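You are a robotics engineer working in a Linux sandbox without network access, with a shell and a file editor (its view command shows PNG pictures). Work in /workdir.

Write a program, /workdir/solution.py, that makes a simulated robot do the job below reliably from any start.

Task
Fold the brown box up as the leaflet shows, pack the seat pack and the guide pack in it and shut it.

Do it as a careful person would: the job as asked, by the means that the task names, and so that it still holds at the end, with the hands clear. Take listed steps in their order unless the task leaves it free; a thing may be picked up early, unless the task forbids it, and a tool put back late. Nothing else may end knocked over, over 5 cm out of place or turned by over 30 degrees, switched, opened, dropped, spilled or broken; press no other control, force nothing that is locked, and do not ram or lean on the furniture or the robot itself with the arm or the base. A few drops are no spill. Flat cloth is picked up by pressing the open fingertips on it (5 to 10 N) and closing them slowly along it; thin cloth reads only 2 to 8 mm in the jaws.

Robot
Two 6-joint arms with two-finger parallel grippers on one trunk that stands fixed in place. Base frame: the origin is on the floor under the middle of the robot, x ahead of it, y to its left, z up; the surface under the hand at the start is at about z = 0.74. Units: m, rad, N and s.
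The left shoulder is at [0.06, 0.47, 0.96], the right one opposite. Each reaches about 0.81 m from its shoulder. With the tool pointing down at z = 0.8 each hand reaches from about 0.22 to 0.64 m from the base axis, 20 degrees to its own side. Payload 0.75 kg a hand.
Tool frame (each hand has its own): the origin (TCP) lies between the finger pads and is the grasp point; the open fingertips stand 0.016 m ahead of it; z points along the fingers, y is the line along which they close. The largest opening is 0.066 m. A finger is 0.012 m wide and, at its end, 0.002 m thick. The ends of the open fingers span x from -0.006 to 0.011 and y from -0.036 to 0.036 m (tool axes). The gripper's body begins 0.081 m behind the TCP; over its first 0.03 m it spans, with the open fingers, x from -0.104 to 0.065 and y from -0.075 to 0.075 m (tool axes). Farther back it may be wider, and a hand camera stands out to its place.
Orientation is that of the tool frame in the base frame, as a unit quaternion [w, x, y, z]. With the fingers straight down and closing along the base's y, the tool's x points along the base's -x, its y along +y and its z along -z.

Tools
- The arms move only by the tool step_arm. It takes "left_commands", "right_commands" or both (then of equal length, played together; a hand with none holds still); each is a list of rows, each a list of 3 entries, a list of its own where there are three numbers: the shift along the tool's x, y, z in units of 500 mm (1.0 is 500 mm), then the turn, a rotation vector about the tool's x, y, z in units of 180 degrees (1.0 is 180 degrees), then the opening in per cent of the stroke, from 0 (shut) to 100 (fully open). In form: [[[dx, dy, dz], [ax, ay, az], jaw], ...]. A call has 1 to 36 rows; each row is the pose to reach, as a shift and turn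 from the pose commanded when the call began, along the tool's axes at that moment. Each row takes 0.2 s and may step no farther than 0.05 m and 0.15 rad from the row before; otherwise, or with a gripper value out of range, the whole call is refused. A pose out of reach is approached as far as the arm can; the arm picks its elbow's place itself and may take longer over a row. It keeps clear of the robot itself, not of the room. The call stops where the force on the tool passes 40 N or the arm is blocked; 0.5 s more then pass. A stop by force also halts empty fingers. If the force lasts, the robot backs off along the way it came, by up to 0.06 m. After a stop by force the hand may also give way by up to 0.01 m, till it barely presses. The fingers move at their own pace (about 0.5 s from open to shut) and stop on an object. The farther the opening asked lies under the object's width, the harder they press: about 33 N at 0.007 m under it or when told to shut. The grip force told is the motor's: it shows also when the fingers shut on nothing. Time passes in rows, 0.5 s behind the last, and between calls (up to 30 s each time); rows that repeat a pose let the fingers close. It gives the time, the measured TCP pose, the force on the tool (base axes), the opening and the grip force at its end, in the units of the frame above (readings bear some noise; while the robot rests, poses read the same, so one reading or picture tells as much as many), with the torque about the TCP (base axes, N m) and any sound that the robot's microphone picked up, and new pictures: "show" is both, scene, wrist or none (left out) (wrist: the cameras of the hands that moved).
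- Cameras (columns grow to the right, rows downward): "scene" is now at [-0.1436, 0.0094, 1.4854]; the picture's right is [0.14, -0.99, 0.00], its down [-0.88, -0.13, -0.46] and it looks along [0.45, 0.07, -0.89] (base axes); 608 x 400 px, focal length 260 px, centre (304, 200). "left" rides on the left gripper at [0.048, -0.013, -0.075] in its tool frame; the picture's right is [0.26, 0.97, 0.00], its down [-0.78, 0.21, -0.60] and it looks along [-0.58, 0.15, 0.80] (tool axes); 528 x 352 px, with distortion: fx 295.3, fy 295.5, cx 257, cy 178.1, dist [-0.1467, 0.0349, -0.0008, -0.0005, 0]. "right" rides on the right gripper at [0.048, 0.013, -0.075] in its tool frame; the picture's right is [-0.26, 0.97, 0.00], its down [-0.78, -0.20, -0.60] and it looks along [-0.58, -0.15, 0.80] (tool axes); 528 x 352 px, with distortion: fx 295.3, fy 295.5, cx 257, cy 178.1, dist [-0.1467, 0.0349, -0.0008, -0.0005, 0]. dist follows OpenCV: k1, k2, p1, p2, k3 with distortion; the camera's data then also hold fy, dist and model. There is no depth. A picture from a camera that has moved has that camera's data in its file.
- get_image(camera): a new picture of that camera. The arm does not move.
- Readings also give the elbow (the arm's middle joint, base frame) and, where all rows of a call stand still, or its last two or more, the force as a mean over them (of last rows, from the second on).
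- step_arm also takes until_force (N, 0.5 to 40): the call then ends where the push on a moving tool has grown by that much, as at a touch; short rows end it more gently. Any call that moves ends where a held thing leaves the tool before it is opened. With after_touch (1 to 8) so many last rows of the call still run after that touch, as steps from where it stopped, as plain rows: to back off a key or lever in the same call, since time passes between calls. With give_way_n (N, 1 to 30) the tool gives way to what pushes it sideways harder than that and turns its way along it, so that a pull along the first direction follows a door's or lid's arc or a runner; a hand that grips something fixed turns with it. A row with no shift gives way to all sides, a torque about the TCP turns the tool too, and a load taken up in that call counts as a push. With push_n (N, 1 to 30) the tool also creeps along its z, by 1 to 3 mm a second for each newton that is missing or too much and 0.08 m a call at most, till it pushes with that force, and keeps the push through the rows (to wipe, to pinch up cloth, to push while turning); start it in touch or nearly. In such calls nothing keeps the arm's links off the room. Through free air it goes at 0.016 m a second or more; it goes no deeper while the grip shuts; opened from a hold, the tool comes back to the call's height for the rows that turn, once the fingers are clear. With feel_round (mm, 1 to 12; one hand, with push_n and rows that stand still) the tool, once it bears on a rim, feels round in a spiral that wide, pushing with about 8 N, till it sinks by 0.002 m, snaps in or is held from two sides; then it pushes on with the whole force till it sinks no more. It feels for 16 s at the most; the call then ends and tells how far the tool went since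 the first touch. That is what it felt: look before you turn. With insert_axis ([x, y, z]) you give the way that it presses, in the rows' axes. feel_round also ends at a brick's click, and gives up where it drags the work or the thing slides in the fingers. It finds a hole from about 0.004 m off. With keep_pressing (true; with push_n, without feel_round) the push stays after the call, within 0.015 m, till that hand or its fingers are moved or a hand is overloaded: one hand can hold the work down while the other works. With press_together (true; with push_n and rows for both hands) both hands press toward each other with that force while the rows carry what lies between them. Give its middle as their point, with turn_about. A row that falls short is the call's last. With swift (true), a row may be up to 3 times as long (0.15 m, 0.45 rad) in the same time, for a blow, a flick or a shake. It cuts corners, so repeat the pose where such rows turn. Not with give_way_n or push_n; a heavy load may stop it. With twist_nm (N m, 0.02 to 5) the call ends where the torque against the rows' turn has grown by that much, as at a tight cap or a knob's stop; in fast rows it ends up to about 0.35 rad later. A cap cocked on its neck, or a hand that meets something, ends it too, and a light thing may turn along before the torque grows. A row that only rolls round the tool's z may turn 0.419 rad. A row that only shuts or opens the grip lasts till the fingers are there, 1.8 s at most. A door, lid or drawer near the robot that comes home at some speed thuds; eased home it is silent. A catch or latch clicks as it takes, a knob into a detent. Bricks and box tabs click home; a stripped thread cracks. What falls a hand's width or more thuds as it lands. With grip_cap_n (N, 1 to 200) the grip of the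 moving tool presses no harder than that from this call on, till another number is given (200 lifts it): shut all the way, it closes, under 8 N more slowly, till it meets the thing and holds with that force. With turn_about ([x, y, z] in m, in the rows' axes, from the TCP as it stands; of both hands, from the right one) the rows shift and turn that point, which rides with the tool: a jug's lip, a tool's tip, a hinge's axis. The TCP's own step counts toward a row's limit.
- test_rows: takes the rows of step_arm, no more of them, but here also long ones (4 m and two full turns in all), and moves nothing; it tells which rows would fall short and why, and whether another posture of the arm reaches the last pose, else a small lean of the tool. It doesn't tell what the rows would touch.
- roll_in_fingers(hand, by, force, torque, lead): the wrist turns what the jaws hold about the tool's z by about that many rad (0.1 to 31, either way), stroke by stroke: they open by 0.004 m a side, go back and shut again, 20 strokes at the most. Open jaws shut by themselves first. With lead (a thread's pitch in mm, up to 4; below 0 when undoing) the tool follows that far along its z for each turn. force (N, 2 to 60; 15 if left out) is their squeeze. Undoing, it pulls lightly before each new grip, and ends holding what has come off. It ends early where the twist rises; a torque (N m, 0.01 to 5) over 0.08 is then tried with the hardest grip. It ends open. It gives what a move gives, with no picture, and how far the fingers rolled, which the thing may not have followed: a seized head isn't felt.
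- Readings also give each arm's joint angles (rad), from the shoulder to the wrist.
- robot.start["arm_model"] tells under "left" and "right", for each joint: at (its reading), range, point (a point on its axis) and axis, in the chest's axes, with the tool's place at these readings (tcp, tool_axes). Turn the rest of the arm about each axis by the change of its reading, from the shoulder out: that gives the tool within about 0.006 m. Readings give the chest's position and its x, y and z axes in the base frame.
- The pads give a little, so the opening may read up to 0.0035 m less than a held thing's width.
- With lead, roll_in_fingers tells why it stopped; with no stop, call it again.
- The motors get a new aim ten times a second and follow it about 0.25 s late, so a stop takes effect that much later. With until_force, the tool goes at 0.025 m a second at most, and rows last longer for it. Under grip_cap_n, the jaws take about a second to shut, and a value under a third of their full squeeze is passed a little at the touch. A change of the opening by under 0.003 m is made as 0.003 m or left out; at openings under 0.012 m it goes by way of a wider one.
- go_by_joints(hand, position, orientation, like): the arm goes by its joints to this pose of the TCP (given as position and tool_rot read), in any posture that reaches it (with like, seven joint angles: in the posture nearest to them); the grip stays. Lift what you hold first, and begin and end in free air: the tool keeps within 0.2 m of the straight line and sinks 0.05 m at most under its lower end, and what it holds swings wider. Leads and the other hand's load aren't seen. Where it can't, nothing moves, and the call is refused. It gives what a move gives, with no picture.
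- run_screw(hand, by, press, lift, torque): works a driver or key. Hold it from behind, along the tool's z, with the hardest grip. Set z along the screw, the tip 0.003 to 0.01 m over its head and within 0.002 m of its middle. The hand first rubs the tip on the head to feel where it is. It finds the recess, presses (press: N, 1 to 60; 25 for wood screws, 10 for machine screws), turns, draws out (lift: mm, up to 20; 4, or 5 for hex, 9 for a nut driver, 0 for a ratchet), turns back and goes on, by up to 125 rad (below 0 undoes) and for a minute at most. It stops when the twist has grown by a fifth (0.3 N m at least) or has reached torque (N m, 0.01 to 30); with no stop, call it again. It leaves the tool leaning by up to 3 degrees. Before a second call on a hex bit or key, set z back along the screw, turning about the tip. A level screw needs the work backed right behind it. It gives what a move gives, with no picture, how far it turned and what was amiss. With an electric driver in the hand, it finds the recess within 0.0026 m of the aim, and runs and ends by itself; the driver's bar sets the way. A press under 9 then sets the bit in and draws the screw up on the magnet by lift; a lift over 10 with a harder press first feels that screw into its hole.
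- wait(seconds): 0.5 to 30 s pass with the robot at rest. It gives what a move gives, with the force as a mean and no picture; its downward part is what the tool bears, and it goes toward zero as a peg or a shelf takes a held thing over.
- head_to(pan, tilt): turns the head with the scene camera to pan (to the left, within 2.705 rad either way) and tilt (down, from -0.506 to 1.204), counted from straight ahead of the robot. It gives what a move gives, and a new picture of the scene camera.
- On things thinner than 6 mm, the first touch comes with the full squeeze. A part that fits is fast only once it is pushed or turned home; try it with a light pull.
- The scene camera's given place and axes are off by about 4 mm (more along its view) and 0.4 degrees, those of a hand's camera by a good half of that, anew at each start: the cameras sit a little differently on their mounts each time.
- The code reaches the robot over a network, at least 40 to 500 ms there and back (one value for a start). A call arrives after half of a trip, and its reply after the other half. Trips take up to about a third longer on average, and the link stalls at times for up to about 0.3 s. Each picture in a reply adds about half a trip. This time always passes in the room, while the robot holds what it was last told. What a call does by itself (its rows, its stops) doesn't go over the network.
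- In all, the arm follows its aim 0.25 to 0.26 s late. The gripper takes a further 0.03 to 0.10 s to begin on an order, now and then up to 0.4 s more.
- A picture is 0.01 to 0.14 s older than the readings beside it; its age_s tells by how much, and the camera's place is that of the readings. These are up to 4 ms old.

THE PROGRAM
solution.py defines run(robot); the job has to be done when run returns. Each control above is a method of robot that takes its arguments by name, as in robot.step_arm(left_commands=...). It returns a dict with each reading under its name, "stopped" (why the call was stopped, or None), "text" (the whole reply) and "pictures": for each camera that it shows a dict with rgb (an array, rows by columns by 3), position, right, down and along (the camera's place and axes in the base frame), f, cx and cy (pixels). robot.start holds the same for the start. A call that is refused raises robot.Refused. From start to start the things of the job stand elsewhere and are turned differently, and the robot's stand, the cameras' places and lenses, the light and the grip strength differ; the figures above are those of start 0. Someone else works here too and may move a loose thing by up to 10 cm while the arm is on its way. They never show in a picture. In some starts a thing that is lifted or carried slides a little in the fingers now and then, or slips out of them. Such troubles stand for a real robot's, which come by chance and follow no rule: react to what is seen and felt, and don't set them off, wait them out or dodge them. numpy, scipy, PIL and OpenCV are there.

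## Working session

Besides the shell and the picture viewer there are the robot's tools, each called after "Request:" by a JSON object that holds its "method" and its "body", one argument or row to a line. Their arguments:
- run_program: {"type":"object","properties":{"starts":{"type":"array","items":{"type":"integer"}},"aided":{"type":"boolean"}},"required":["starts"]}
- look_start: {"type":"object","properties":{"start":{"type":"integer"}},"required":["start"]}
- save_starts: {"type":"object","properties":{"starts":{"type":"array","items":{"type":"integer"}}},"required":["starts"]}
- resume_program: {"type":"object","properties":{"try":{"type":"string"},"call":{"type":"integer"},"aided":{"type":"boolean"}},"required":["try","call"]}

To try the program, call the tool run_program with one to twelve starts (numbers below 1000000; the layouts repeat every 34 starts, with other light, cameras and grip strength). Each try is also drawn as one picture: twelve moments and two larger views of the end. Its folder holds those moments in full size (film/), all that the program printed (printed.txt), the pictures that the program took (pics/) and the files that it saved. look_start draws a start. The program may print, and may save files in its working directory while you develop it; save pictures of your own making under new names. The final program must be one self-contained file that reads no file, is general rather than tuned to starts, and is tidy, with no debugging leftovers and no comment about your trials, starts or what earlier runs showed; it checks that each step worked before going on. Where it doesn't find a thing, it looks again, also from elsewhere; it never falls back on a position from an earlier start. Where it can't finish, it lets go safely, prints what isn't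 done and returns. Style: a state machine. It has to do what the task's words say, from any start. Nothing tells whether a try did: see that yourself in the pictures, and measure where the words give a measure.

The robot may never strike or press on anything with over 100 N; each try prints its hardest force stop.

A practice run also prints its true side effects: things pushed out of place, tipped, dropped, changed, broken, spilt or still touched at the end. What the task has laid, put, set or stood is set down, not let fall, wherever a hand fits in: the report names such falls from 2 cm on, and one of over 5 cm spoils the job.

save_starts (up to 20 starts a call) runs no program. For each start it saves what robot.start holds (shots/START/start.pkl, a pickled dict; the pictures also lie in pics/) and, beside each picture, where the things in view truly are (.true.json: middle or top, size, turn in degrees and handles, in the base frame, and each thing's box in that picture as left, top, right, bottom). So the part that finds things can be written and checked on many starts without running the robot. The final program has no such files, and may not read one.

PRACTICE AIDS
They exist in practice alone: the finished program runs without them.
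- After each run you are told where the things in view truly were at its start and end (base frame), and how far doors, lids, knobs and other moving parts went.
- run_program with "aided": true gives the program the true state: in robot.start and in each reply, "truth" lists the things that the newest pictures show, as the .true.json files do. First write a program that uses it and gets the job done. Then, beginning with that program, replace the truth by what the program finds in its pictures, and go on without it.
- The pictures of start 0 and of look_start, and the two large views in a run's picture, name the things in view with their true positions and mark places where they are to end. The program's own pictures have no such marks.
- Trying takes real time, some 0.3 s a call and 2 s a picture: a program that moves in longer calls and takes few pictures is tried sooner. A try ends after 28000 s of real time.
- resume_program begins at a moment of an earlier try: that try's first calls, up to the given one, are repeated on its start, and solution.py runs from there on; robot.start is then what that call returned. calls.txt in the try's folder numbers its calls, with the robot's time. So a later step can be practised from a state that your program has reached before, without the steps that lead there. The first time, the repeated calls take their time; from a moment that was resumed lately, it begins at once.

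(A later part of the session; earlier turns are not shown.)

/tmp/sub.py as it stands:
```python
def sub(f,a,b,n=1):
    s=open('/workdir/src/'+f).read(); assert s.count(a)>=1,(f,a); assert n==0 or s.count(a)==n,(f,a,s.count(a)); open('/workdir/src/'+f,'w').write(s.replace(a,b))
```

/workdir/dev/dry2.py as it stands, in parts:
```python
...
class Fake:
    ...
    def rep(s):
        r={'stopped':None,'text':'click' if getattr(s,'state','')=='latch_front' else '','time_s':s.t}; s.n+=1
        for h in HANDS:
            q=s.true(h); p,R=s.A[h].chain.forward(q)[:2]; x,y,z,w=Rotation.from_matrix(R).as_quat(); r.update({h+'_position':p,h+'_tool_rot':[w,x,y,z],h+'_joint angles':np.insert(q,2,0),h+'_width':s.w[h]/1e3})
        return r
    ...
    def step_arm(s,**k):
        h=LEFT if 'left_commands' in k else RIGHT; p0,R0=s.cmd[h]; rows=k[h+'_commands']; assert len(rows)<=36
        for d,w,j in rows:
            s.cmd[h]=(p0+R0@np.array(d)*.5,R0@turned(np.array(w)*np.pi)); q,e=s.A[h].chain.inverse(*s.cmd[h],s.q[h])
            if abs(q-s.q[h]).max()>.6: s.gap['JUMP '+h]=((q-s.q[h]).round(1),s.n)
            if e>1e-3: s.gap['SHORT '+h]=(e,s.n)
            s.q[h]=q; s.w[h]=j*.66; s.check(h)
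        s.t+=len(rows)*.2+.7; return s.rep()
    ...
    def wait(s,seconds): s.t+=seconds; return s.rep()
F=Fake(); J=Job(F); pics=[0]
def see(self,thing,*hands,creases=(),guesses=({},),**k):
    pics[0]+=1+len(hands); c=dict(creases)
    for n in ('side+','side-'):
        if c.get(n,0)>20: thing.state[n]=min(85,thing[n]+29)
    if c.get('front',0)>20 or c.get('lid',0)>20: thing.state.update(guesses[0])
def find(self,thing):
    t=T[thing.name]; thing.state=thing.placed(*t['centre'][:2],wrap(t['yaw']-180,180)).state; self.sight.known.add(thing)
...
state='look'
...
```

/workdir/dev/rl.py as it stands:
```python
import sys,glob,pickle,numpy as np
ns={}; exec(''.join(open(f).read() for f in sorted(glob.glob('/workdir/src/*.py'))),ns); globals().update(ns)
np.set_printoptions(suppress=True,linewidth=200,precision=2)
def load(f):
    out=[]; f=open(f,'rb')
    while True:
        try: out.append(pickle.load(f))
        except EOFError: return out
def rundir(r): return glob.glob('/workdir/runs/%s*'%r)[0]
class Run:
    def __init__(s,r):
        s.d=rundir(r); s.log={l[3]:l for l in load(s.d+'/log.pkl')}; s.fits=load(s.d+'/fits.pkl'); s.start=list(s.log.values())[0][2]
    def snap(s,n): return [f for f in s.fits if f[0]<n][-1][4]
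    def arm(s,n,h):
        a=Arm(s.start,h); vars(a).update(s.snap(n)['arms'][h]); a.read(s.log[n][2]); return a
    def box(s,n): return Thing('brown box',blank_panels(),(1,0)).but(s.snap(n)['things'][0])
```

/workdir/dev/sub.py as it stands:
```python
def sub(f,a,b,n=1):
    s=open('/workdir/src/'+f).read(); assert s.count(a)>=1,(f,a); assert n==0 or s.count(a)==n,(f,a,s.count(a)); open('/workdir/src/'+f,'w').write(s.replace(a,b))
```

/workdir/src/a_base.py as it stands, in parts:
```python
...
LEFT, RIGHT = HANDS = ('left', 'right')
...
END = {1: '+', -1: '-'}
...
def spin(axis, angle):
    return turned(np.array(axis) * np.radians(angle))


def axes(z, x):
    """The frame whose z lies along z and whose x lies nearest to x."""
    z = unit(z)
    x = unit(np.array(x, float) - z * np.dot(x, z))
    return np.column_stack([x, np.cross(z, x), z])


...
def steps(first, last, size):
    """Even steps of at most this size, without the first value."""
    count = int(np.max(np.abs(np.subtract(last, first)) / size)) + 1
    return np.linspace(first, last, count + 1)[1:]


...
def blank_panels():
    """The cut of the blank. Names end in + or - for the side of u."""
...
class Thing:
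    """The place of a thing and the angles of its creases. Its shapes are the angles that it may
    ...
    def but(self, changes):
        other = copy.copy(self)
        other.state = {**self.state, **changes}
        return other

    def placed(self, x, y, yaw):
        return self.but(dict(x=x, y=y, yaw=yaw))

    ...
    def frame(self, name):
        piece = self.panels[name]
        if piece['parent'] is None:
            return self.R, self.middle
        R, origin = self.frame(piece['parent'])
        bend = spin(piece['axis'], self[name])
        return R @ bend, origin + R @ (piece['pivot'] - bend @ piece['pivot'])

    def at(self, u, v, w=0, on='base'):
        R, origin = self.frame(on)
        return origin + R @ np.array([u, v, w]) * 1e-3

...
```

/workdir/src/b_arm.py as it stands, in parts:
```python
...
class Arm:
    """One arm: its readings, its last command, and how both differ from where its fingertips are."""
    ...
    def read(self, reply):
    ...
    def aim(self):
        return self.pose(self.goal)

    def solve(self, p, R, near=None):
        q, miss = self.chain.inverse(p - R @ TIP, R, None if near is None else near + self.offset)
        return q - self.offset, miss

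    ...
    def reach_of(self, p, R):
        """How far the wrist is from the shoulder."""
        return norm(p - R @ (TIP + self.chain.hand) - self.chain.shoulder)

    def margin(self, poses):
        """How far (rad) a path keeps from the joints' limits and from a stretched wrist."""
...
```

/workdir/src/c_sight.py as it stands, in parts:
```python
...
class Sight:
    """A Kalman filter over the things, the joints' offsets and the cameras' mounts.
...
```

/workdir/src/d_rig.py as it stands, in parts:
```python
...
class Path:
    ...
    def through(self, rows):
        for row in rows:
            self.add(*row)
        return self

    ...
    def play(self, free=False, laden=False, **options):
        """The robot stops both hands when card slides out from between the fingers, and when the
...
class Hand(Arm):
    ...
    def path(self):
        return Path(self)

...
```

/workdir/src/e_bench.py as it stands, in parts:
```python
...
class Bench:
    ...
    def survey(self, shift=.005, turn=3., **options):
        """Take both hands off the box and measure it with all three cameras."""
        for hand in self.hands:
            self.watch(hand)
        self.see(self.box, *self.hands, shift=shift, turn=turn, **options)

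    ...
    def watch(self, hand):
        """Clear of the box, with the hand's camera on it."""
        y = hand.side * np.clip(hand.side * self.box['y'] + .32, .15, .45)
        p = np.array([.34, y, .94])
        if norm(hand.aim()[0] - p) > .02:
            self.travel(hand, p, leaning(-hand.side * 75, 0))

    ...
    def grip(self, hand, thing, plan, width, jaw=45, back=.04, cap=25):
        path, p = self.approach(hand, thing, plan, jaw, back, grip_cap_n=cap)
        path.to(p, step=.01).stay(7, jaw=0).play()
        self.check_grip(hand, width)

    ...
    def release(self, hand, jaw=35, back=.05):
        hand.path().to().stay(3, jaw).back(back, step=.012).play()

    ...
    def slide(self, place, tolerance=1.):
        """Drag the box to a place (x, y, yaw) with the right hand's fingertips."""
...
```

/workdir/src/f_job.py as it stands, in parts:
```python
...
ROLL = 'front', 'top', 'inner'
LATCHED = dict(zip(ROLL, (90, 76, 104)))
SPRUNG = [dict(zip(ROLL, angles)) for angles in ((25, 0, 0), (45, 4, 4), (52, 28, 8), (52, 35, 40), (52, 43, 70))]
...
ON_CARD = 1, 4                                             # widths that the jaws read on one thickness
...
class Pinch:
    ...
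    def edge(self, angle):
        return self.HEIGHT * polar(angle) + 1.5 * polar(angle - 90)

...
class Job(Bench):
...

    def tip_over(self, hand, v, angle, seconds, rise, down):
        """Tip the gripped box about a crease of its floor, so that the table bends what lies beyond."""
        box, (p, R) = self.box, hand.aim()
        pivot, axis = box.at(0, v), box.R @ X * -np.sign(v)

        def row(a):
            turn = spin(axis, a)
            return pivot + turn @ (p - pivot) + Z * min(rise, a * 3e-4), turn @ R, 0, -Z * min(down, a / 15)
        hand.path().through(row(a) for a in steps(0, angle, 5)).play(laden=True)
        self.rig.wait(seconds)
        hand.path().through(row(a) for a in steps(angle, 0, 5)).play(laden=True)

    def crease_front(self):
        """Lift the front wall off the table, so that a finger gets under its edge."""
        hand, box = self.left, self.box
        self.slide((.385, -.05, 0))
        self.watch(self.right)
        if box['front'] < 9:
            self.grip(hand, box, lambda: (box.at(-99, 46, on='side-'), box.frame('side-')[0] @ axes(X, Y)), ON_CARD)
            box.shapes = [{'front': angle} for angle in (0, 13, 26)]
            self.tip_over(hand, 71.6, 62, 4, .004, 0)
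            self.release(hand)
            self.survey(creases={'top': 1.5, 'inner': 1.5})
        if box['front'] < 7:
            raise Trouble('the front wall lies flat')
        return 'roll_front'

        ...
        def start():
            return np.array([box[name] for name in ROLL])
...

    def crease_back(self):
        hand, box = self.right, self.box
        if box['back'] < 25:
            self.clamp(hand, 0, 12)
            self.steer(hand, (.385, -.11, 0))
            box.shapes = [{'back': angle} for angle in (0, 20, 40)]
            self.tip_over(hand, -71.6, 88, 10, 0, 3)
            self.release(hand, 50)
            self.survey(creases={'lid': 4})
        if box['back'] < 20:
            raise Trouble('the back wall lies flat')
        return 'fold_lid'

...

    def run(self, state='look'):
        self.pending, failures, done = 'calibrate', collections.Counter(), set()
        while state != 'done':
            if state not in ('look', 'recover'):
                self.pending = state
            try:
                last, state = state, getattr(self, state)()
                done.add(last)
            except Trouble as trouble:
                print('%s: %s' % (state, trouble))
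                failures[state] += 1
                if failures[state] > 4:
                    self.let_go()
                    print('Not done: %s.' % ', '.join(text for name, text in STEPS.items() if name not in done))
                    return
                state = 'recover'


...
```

```bash
cd /workdir; sed -n '/roll_front t/,$p' runs/062*/out.txt | cut -c1-170 | grep -v "grip.approach\|watch"
```

```text
## 247 roll_front t 600 real 56  
  m 248 press.approach r[-20.4 -29.3 40.0] e[-0 -0 0] F[1 2 1] w65.8  
 v 250 press.approach brown sr ok 0.94/254 s0 moved[0 1 -0] err[7.2 3.2 0.6]  |  
  m 251 roll_front.press r[-19.4 -11.8 3.5] e[1 0 0] F[-1 -1 -10] w65.8  
  m 252 roll_front.approach l[-28.8 197.9 58.0] e[1 -0 2] F[2 -4 -4] w15.8  
 v 254 roll_front.approach brown sl ok 0.97/258 s2 moved[0 -0 0] err[7.7 3.0 0.6]  |  
  m 255 roll_front l[-28.8 159.9 26.2] e[1 2 1] F[3 -9 -12] w15.6  
  m 256 roll_front l[-28.1 151.6 38.2] e[2 0 0] F[-0 -3 -4] w21.1 front 36 
  m 257 roll_front l[-28.5 140.9 49.1] e[3 -1 1] F[-1 -2 -4] w27.0 front 46 top 4 inner 3 
  m 258 roll_front l[-29.6 130.2 57.2] e[3 -1 1] F[-1 -3 -5] w30.8 front 54 top 6 
  m 259 roll_front l[-30.7 120.2 62.5] e[2 -1 3] F[1 -5 -7] w36.4 front 62 inner 5 
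  m 260 roll_front l[-30.9 110.6 63.6] e[1 -2 2] F[2 -5 -5] w39.3 front 70 
  m 261 roll_front l[-30.7 102.4 64.8] e[1 -1 2] F[2 -7 -9] w42.2 front 77 fe- 88 
  m 262 roll_front l[-31.0 88.9 64.8] e[0 -1 1] F[2 -7 -12] w42.2 front 86 fe+ 89 
  m 263 roll_front l[-31.1 80.7 63.9] e[-1 -1 1] F[2 -7 -11] w42.0 front 91 top 9 inner 7 fe+ 91 fe- 90 
  m 264 roll_front l[-29.9 69.1 59.5] e[-0 -0 0] F[2 -7 -9] w42.2 top 21 inner 12 fe+ 100 fe- 107 
  m 265 roll_front l[-30.0 62.2 54.0] e[-0 0 -1] F[2 -7 -9] w42.2 top 35 
  m 266 roll_front l[-29.7 66.0 32.7] e[0 -2 4] F[-0 -2 1] w12.2 box[377 -62 2] top 49 inner 114 side+ 86 fe+ 90 fe- 90 
## 266 latch_front t 642 real 105  
  m 267 latch_front l[-30.0 66.6 32.6] e[-0 1 -0] F[-1 -0 0] w11.6 inner 117 side- 87 
  m 268 latch_front l[-34.7 67.6 15.4] e[-5 1 -5] F[-0 1 -4] w9.9 top 56 inner 121 
  m 269 latch_front l[-35.5 67.9 14.7] e[-1 0 -1] F[1 -1 -5] w9.5 top 58 
  m 270 latch_front.lift r[-19.4 -15.5 61.0] e[-0 -1 -2] F[-1 -2 1] w65.8 top 60 
  m 271 latch_front r[53.8 58.6 67.1] e[-1 -1 -3] F[-1 -1 0] w35.4 inner 119 side+ 88 
 v 273 latch_front brown sr ok 0.96/211 s3 moved[-1 -2 1] err[6.2 2.9 0.7] top 55/60 side+ 81/88 fe+ 87/90 fe- 86/90 |  
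  m 274 latch_front r[54.8 65.2 49.4] e[-0 -1 -3] F[2 4 -4] w0.0  
  m 275 latch_front r[54.3 65.8 50.3] e[-1 -1 -4] F[2 3 -2] w0.0  
  m 276 latch_front r[54.4 66.7 52.3] e[-1 -0 -4] F[1 1 -2] w0.0  
  m 277 latch_front r[55.4 67.7 49.0] e[-1 1 1] F[2 3 -2] w0.0  
  m 278 latch_front r[55.2 68.0 48.6] e[-1 2 1] F[-1 1 -10] w0.0 top 63 inner 116 
  m 279 latch_front r[55.1 67.4 47.9] e[-1 1 0] F[-1 2 -12] w0.0 top 72 inner 108 
  m 280 latch_front r[54.6 66.6 47.0] e[-1 0 -0] F[-1 3 -16] w0.0 top 80 inner 100 side- 89 heard: click, click
  m 281 latch_front.release l[-56.8 71.0 58.0] e[-1 1 -1] F[-2 2 3] w33.2 top 83 inner 96 
  m 282 latch_front r[54.2 65.2 45.6] e[-2 -1 -2] F[-2 -4 -14] w0.3 top 91 inner 89 side+ 89 
  m 284 latch_front r[53.2 61.4 44.2] e[-1 -1 -1] F[1 1 -1] w0.0 top 92 inner 87 
  m 285 latch_front r[55.8 -39.4 98.8] e[1 1 -1] F[-1 -1 1] w0.0  
 v 290 latch_front.survey brown slr ok 0.86/872 s10 moved[0 -1 -0] err[7.6 2.1 0.5] top 63/92 inner 125/87 side+ 82/90 side- 86/90 fe+ 86/90 fe- 85/90 |  
## 290 crease_back t 707 real 183  
  m 294 clamp.grip r[0.4 68.6 24.0] e[0 0 1] F[3 3 -3] w8.5 inner 89 
  m 295 crease_back.steer r[2.5 17.9 23.6] e[-0 1 0] F[-0 -2 -2] w8.3 box[378 -112 -1]  
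  m 296 crease_back.tip_over r[0.2 -88.6 143.8] e[-0 1 4] F[-1 -3 -1] w10.9 box[378 -193 -4] top 85 inner 96 back 74 be+ 88 be- 88 tilt 74 
  m 298 crease_back.tip_over r[2.2 68.7 31.4] e[2 1 8] F[-0 0 2] w8.3 box[377 -112 -1] top 76 inner 105 back 34 
  m 299 crease_back.release r[-10.7 66.2 69.2] e[-1 -1 -3] F[-1 -0 5] w33.3  
 v 304 crease_back.survey brown slr ok 0.87/791 s27 moved[1 -1 -0] err[8.4 1.7 0.6] inner 107/103 side+ 83/90 side- 86/90 fe+ 86/90 fe- 86/90 |  
## 304 fold_lid t 753 real 235  
  m 308 clamp.grip l[-30.4 66.5 26.7] e[-0 -2 2] F[2 -1 -1] w8.3 box[379 -116 -1]  
  m 309 fold_lid.steer l[-18.7 91.2 26.7] e[-1 -1 2] F[2 -1 -8] w8.3 box[380 -96 -10]  
  m 313 crease.grip r[102.9 -194.7 79.0] e[-0 -0 -2] F[-0 1 0] w1.9 back 33 
  m 314 fold_lid.crease r[57.0 -135.8 133.0] e[2 -2 -1] F[-2 1 2] w1.9 box[380 -94 -10] back 56 lid 3 flap -8 wing+ 144 
  m 316 fold_lid.crease r[78.6 -179.8 103.8] e[-0 1 1] F[0 -1 4] w1.9 back 34 lid -1 flap -1 wing+ 86 
  m 317 crease.release r[81.5 -233.0 181.7] e[0 -1 -1] F[-1 -2 4] w20.9  
 v 321 fold_lid.check_crease brown slr ok 0.97/367 s4 moved[0 1 1] err[6.7 2.3 0.8] side+ 84/90 side- 86/90 fe+ 86/90 fe- 86/90 wing+ 83/86 |  
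  m 322 fold_lid.steer l[-62.3 45.6 26.3] e[1 1 1] F[-2 0 -4] w8.3 box[380 -93 19]  
  m 326 crease.grip r[-101.4 -197.7 78.4] e[2 -1 -0] F[2 2 -2] w1.9  
  m 327 fold_lid.crease r[-55.3 -170.4 112.7] e[0 -2 0] F[0 1 2] w1.9 back 42 lid 1 flap -15 wing- 145 
  m 329 fold_lid.crease r[-77.0 -184.5 101.1] e[2 -2 0] F[1 0 1] w1.9 back 34 lid -2 flap -1 wing- 86 
  m 330 crease.release r[-82.5 -235.9 178.6] e[-1 0 -1] F[-3 -1 2] w20.7  
 v 334 fold_lid.check_crease brown slr ok 0.93/388 s6 moved[1 1 1] err[7.5 2.7 1.0] side+ 84/90 side- 86/90 fe+ 86/90 fe- 86/90 wing+ 83/86 |  
  m 335 fold_lid.steer l[-17.1 60.5 26.0] e[-2 -0 1] F[1 0 -4] w8.3 box[376 -113 -1]  
  m 339 crease.grip r[0.6 -238.0 102.7] e[1 -1 -1] F[0 2 -1] w1.9  
  m 340 fold_lid.crease r[0.2 -225.0 51.4] e[0 1 -1] F[1 1 2] w1.9 back 14 flap 134 
  m 342 fold_lid.crease r[-0.3 -213.4 109.8] e[-0 0 -2] F[-1 -1 -2] w1.9 box[375 -111 -2] lid -0 flap 80 
  m 343 crease.release r[-1.3 -195.7 157.2] e[-1 0 -1] F[-2 1 10] w20.7  
 v 347 fold_lid.check_crease brown slr ok 0.96/394 s3 moved[0 1 -1] err[7.6 2.2 0.6] side+ 84/90 side- 86/90 fe+ 85/90 fe- 86/90 wing+ 83/86 |  
  m 348 fold_lid.steer l[-47.9 205.9 26.1] e[0 -1 1] F[2 -1 -5] w8.3 box[367 25 0]  
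  m 349 fold_lid.release l[-59.1 72.0 67.0] e[-0 0 -1] F[-2 2 4] w33.3  
## 349 pack t 899 real 406  
## end 349 t 899 real 406   [-0.1 -0.4 0.2 -0.9 -0.3 -1.6] [0.7 -0.1 -0.0 -0.7 -3.1 -4.0]
```

```bash
cd /workdir; python3 - <<'E'
exec(open('/workdir/dev/sub.py').read())
s=open('src/f_job.py').read()
a=s.index("    def tip_over(self"); b=s.index("        if box['front'] < 7:")
s=s[:a]+'''    def tip_over(self, hand, toward, angle, seconds):
        """Tip the box by its side toward the front or the back, so that the table bends what lies there."""
        box, lean = self.box, spin(Z, toward * (angle - 62)) @ axes(X, toward * Y)
        self.grip(hand, box, lambda: (box.at(-99, toward * 46, on='side-'), box.frame('side-')[0] @ lean), ON_CARD)
        box.shapes = [{'front' if toward > 0 else 'back': angle * share} for share in (0, .2, .4)]
        (p, R), pivot = hand.aim(), box.at(0, toward * 71.6)

        def row(tip):
            turn = spin(box.R @ X, -toward * tip)
            return pivot + turn @ (p - pivot) + Z * min(.004, tip * 3e-4), turn @ R
        hand.path().through(row(tip) for tip in steps(0, angle, 5)).play(laden=True)
        self.rig.wait(seconds)
        hand.path().through(row(tip) for tip in steps(angle, 0, 5)).play(laden=True)
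        self.release(hand)

    def crease_front(self):
        """Lift the front wall off the table, so that a finger gets under its edge."""
        box = self.box
        self.slide((.385, -.05, 0))
        self.watch(self.right)
        if box['front'] < 9:
            self.tip_over(self.left, 1, 62, 4)
            self.survey(creases={'top': 1.5, 'inner': 1.5})
'''+s[b:]
a=s.index("    def crease_back(self"); b=s.index("        if box['back'] < 20:")
s=s[:a]+'''    def crease_back(self):
        box = self.box
        if box['back'] < 25:
            self.slide((.385, -.06, 0), 1.5)
            self.tip_over(self.right, -1, 86, 10)
            self.survey(creases={'lid': 4})
'''+s[b:]
open('src/f_job.py','w').write(s)
sub('f_job.py',"LATCHED = dict(zip(ROLL, (90, 76, 104)))","LATCHED = dict(zip(ROLL, (90, 88, 92)))")
s=open('dev/dry2.py').read()
s=s.replace("h+'_width':s.w[h]/1e3}","h+'_width':s.w[h]/1e3,h+'_contact_force':[0,0,19]}")
a=s.index("def see(self"); b=s.index("def find(")
s=s[:a]+'''def see(self,thing,*hands,creases=(),**k):
    pics[0]+=1+len(hands); sh=thing.shapes; thing.shapes=[{}]; n=list(sh[0])
    if n and n[0][:4]=='side': thing.state[n[0]]=min(85,thing[n[0]]+29)
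    elif F.state=='shut': thing.state.update(sh[0])
    else: thing.state.update(sh[-1])
Sight.fit=lambda *a:True; Sight.touch=lambda *a:None
'''+s[b:]
s=s.replace("state='look'\n","state='look'; J.pending='calibrate'\n")
s=s.replace("h=LEFT if 'left_commands' in k else RIGHT;","h=LEFT if 'left_commands' in k else RIGHT; assert len([x for x in k if 'commands' in x])==1;")
open('dev/dry2.py','w').write(s)
E
python3 dev/dry2.py 0 -v 2>&1 | cut -c1-330
```

```text
Traceback (most recent call last):
  File "/workdir/dev/dry2.py", line 46, in <module>
    F=Fake(); J=Job(F); pics=[0]
  File "/workdir/dev/dry2.py", line 16, in __init__
    s.start=st; s.A={h:Arm(st,h) for h in HANDS}; s.q={h:s.A[h].q for h in HANDS}; s.cmd={h:s.A[h].reading for h in HANDS}; s.w={h:66. for h in HANDS}; s.t=0; s.reset(); s.free=None; s.n=0
                                                                                            ^^^^^^^^^^^^^^
AttributeError: 'Arm' object has no attribute 'reading'
```

```bash
cd /workdir; sed -i 's/s.A\[h\].reading for h/s.A[h].command for h/' dev/dry2.py; python3 dev/dry2.py 0 -v 2>&1 | cut -c1-330
```

```text
0 look 6s  {}
0 calibrate 50s l room 0.43 q5 1.01 far 0.556; r room 0.77 q5 0.63 far 0.437; {}
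0 clear_table 34s l room 0.28 q5 0.65 far 0.549; {}
0 turn_blank 0s  {}
0 raise_sides 198s r room 0.21 q5 0.56 far 0.566; {}
0 fold_ears 157s l room 0.33 q5 0.54 far 0.502; r room 0.18 q5 0.49 far 0.587; {'r.big/l.rail': (7, 92)}
0 crease_front 41s l room 0.16 q5 0.29 far 0.531; r room 0.46 q5 0.64 far 0.506; {}
0 roll_front 36s l room 0.46 q5 0.50 far 0.489; r room 0.54 q5 0.53 far 0.444; {}
0 latch_front 58s l room 0.44 q5 0.83 far 0.491; r room 0.25 q5 0.53 far 0.569; {'r.f/l.rail': (5, 143)}
0 crease_back 32s r room 0.07 q5 0.31 far 0.557; {}
0 fold_lid 126s l room 0.17 q5 0.66 far 0.570; r room 0.43 q5 0.51 far 0.504; {'l.f/inner': (12, 166)}
0 pack 40s l room 0.36 q5 0.65 far 0.534; {}
0 shut 128s l room 0.49 q5 0.62 far 0.533; r room 0.25 q5 0.56 far 0.552; {}
time 906 calls 229 pics 148
```

```bash
cd /workdir; cat > /tmp/k.py <<'E'
exec(open('/workdir/dev/rl.py').read())
st=pickle.load(open('shots/0/start.pkl','rb')); A={h:Arm(st,h) for h in HANDS}
box0=Thing('b',blank_panels(),0).but({'side+':89,'side-':89})
def path(box,toward,angle,lean0,end=-1):
    nm='side'+END[end]
    p,R=box.at(end*99,toward*46,on=nm),box.frame(nm)[0]@spin(Z,-end*toward*lean0)@axes(-end*X,toward*Y); pv=box.at(0,toward*71.6)
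    return [(p-R[:,2]*.05,R)]+[(pv+spin(box.R@X,-toward*t)@(p-pv),spin(box.R@X,-toward*t)@R) for t in np.linspace(0,angle,10)]
a=A['right']; print(a.chain.limits)
for end in (-1,1):
  for x in (.385,.41):
    for y in (-.11,-.06,0):
        for lean0 in (24,12):
            P=path(box0.placed(x,y,0),-1,86,lean0,end); q=None; Q=[]
            for p,R in P: q=a.solve(p,R,q)[0]; Q.append(q)
            print(end,x,y,lean0,'%.2f'%a.margin(P),'far %.3f'%max(a.reach_of(*k) for k in P),Q[1],Q[-1])
E
python3 /tmp/k.py
```

```text
[[-3.05  3.05]
 [-1.82  1.22]
 [ 0.03  3.11]
 [-3.05  3.05]
 [-1.83  2.2 ]
 [-3.05  3.05]]
-1 0.385 -0.11 24 0.03 far 0.490 [ 1.04  0.71  1.56 -0.24  1.24 -0.41] [ 0.33  0.61  2.42  1.86  1.05 -3.03]
-1 0.385 -0.11 12 -4.17 far 0.446 [ 0.99  0.59  1.74 -0.16  0.99 -0.49] [0.27 0.78 2.38 1.86 1.3  3.12]
-1 0.385 -0.06 24 0.08 far 0.534 [ 1.09  0.83  1.31 -0.21  1.37 -0.4 ] [ 0.51  0.62  2.35  2.01  1.   -2.97]
-1 0.385 -0.06 12 -0.26 far 0.489 [ 1.04  0.69  1.53 -0.13  1.1  -0.45] [ 0.45  0.78  2.32  2.03  1.27 -3.11]
-1 0.385 0 24 0.16 far 0.588 [ 1.14  1.03  0.91 -0.19  1.58 -0.4 ] [ 0.68  0.65  2.23  2.13  0.93 -2.89]
-1 0.385 0 12 0.03 far 0.541 [ 1.1   0.85  1.21 -0.12  1.26 -0.42] [ 0.63  0.79  2.21  2.18  1.21 -3.03]
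-1 0.41 -0.11 24 0.11 far 0.502 [ 0.99  0.74  1.49 -0.25  1.27 -0.46] [ 0.3   0.63  2.34  1.79  1.03 -2.95]
-1 0.41 -0.11 12 -0.13 far 0.460 [ 0.94  0.62  1.67 -0.16  1.02 -0.53] [ 0.24  0.78  2.3   1.81  1.28 -3.08]
-1 0.41 -0.06 24 0.16 far 0.545 [ 1.04  0.87  1.23 -0.22  1.4  -0.45] [ 0.46  0.64  2.27  1.93  0.99 -2.9 ]
-1 0.41 -0.06 12 0.02 far 0.501 [ 1.    0.73  1.45 -0.14  1.13 -0.5 ] [ 0.41  0.79  2.24  1.97  1.25 -3.04]
-1 0.41 0 24 0.07 far 0.598 [ 1.1   1.09  0.79 -0.2   1.63 -0.45] [ 0.63  0.67  2.15  2.04  0.91 -2.82]
-1 0.41 0 12 0.09 far 0.553 [ 1.06  0.89  1.13 -0.12  1.3  -0.47] [ 0.58  0.8   2.14  2.11  1.18 -2.97]
1 0.385 -0.11 24 0.12 far 0.593 [ 0.78  1.07  0.82 -0.28  1.56 -0.75] [ 0.2   0.8   1.77  1.43  1.07 -2.49]
1 0.385 -0.11 12 0.30 far 0.558 [ 0.72  0.92  1.08 -0.15  1.3  -0.8 ] [ 0.16  0.91  1.73  1.56  1.26 -2.63]
1 0.385 -0.06 24 -0.93 far 0.630 [ 0.84  1.38  0.2  -0.28  1.88 -0.78] [ 0.31  0.82  1.71  1.5   1.01 -2.44]
1 0.385 -0.06 12 0.15 far 0.593 [ 0.79  1.08  0.76 -0.14  1.47 -0.76] [ 0.27  0.93  1.69  1.65  1.2  -2.6 ]
1 0.385 0 24 -1.86 far 0.676 [ 0.9   1.38  0.2  -0.26  1.9  -0.72] [ 0.44  0.87  1.61  1.56  0.94 -2.36]
1 0.385 0 12 -1.08 far 0.637 [ 0.86  1.36  0.2  -0.13  1.76 -0.73] [ 0.4   0.97  1.59  1.74  1.13 -2.54]
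1 0.41 -0.11 24 -0.52 far 0.611 [ 0.75  1.19  0.58 -0.29  1.67 -0.81] [ 0.19  0.85  1.66  1.39  1.09 -2.41]
1 0.41 -0.11 12 0.22 far 0.577 [ 0.69  1.    0.92 -0.15  1.37 -0.84] [ 0.15  0.96  1.62  1.53  1.27 -2.55]
1 0.41 -0.06 24 -1.27 far 0.646 [ 0.81  1.38  0.2  -0.29  1.88 -0.81] [ 0.3   0.87  1.6   1.45  1.03 -2.36]
1 0.41 -0.06 12 -0.36 far 0.610 [ 0.76  1.22  0.48 -0.14  1.6  -0.81] [ 0.26  0.97  1.57  1.61  1.21 -2.52]
1 0.41 0 24 -2.18 far 0.692 [ 0.87  1.38  0.2  -0.27  1.89 -0.75] [ 0.42  0.92  1.49  1.49  0.95 -2.28]
1 0.41 0 12 -1.41 far 0.653 [ 0.83  1.36  0.2  -0.13  1.75 -0.76] [ 0.38  1.01  1.47  1.68  1.13 -2.46]
```

```bash
cd /workdir; cat >> /tmp/k.py <<'E'
print()
for ang,lean0 in ((78,20),(78,26),(82,28)):
  for x in (.385,.40):
    print(ang,lean0,x,[(y,yaw,round(a.margin(path(box0.placed(x,y,yaw),-1,ang,lean0)),2)) for y in (-.08,-.05,-.03) for yaw in (-6,0,6)])
a=A['left']
for ang,lean0 in ((62,0),(62,8),(62,14)):
  for x in (.375,.385,.40):
    print(ang,lean0,x,[(y,yaw,round(a.margin(path(box0.placed(x,y,yaw),1,ang,lean0)),2)) for y in (-.07,-.05,-.03) for yaw in (-5,0,5)])
E
python3 /tmp/k.py | sed -n '/^$/,$p' | sed 's/np.float64//g; s/[()]//g'
```

```text
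78 20 0.385 [-0.08, -6, 0.05, -0.08, 0, 0.13, -0.08, 6, 0.21, -0.05, -6, 0.09, -0.05, 0, 0.17, -0.05, 6, 0.25, -0.03, -6, 0.11, -0.03, 0, 0.19, -0.03, 6, 0.28]
78 20 0.4 [-0.08, -6, 0.09, -0.08, 0, 0.17, -0.08, 6, 0.26, -0.05, -6, 0.13, -0.05, 0, 0.21, -0.05, 6, 0.3, -0.03, -6, 0.15, -0.03, 0, 0.24, -0.03, 6, 0.32]
78 26 0.385 [-0.08, -6, 0.16, -0.08, 0, 0.24, -0.08, 6, 0.32, -0.05, -6, 0.18, -0.05, 0, 0.25, -0.05, 6, 0.33, -0.03, -6, 0.17, -0.03, 0, 0.26, -0.03, 6, 0.31]
78 26 0.4 [-0.08, -6, 0.2, -0.08, 0, 0.28, -0.08, 6, 0.36, -0.05, -6, 0.21, -0.05, 0, 0.28, -0.05, 6, 0.35, -0.03, -6, 0.17, -0.03, 0, 0.23, -0.03, 6, 0.29]
82 28 0.385 [-0.08, -6, 0.11, -0.08, 0, 0.19, -0.08, 6, 0.28, -0.05, -6, 0.15, -0.05, 0, 0.24, -0.05, 6, 0.32, -0.03, -6, 0.15, -0.03, 0, 0.22, -0.03, 6, 0.28]
82 28 0.4 [-0.08, -6, 0.16, -0.08, 0, 0.24, -0.08, 6, 0.33, -0.05, -6, 0.2, -0.05, 0, 0.28, -0.05, 6, 0.32, -0.03, -6, 0.11, -0.03, 0, 0.19, -0.03, 6, 0.25]
62 0 0.375 [-0.07, -5, 0.29, -0.07, 0, 0.21, -0.07, 5, 0.13, -0.05, -5, 0.28, -0.05, 0, 0.21, -0.05, 5, 0.13, -0.03, -5, 0.27, -0.03, 0, 0.2, -0.03, 5, 0.13]
62 0 0.385 [-0.07, -5, 0.31, -0.07, 0, 0.23, -0.07, 5, 0.15, -0.05, -5, 0.3, -0.05, 0, 0.23, -0.05, 5, 0.15, -0.03, -5, 0.3, -0.03, 0, 0.22, -0.03, 5, 0.15]
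62 0 0.4 [-0.07, -5, 0.29, -0.07, 0, 0.25, -0.07, 5, 0.17, -0.05, -5, 0.33, -0.05, 0, 0.25, -0.05, 5, 0.18, -0.03, -5, 0.33, -0.03, 0, 0.25, -0.03, 5, 0.17]
62 8 0.375 [-0.07, -5, 0.22, -0.07, 0, 0.19, -0.07, 5, 0.13, -0.05, -5, 0.29, -0.05, 0, 0.21, -0.05, 5, 0.14, -0.03, -5, 0.29, -0.03, 0, 0.21, -0.03, 5, 0.13]
62 8 0.385 [-0.07, -5, 0.2, -0.07, 0, 0.16, -0.07, 5, 0.13, -0.05, -5, 0.28, -0.05, 0, 0.23, -0.05, 5, 0.16, -0.03, -5, 0.3, -0.03, 0, 0.23, -0.03, 5, 0.15]
62 8 0.4 [-0.07, -5, 0.16, -0.07, 0, 0.13, -0.07, 5, 0.07, -0.05, -5, 0.25, -0.05, 0, 0.22, -0.05, 5, 0.18, -0.03, -5, 0.32, -0.03, 0, 0.25, -0.03, 5, 0.18]
62 14 0.375 [-0.07, -5, 0.06, -0.07, 0, -0.36, -0.07, 5, -0.52, -0.05, -5, 0.2, -0.05, 0, 0.17, -0.05, 5, 0.1, -0.03, -5, 0.28, -0.03, 0, 0.21, -0.03, 5, 0.13]
62 14 0.385 [-0.07, -5, -0.11, -0.07, 0, -0.44, -0.07, 5, -0.71, -0.05, -5, 0.18, -0.05, 0, 0.13, -0.05, 5, 0.05, -0.03, -5, 0.27, -0.03, 0, 0.23, -0.03, 5, 0.15]
62 14 0.4 [-0.07, -5, -0.41, -0.07, 0, -0.59, -0.07, 5, -0.83, -0.05, -5, 0.15, -0.05, 0, 0.07, -0.05, 5, -0.35, -0.03, -5, 0.24, -0.03, 0, 0.21, -0.03, 5, 0.17]
```

```bash
cd /workdir; python3 - <<'E'
exec(open('/workdir/dev/sub.py').read())
sub('f_job.py',"toward, angle, seconds):","toward, angle, lean, seconds):")
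sub('f_job.py',"box, lean = self.box, spin(Z, toward * (angle - 62)) @ axes(X, toward * Y)","box, grip = self.box, spin(Z, toward * lean) @ axes(X, toward * Y)")
sub('f_job.py',"box.frame('side-')[0] @ lean)","box.frame('side-')[0] @ grip)")
sub('f_job.py',"self.tip_over(self.left, 1, 62, 4)","self.tip_over(self.left, 1, 62, 0, 4)")
sub('f_job.py',"self.tip_over(self.right, -1, 86, 10)","self.tip_over(self.right, -1, 78, 26, 15)")
sub('f_job.py',"self.slide((.385, -.06, 0), 1.5)","self.slide((.385, -.055, 2), 1.5)")
E
python3 dev/dry2.py 0 -v 2>&1 | cut -c1-330 | grep -A1 crease_back; python3 dev/build.py
```

```text
0 crease_back 36s r room 0.23 q5 0.32 far 0.561; {}
0 fold_lid 126s l room 0.17 q5 0.66 far 0.570; r room 0.43 q5 0.50 far 0.504; {'l.f/inner': (12, 166)}
built
```

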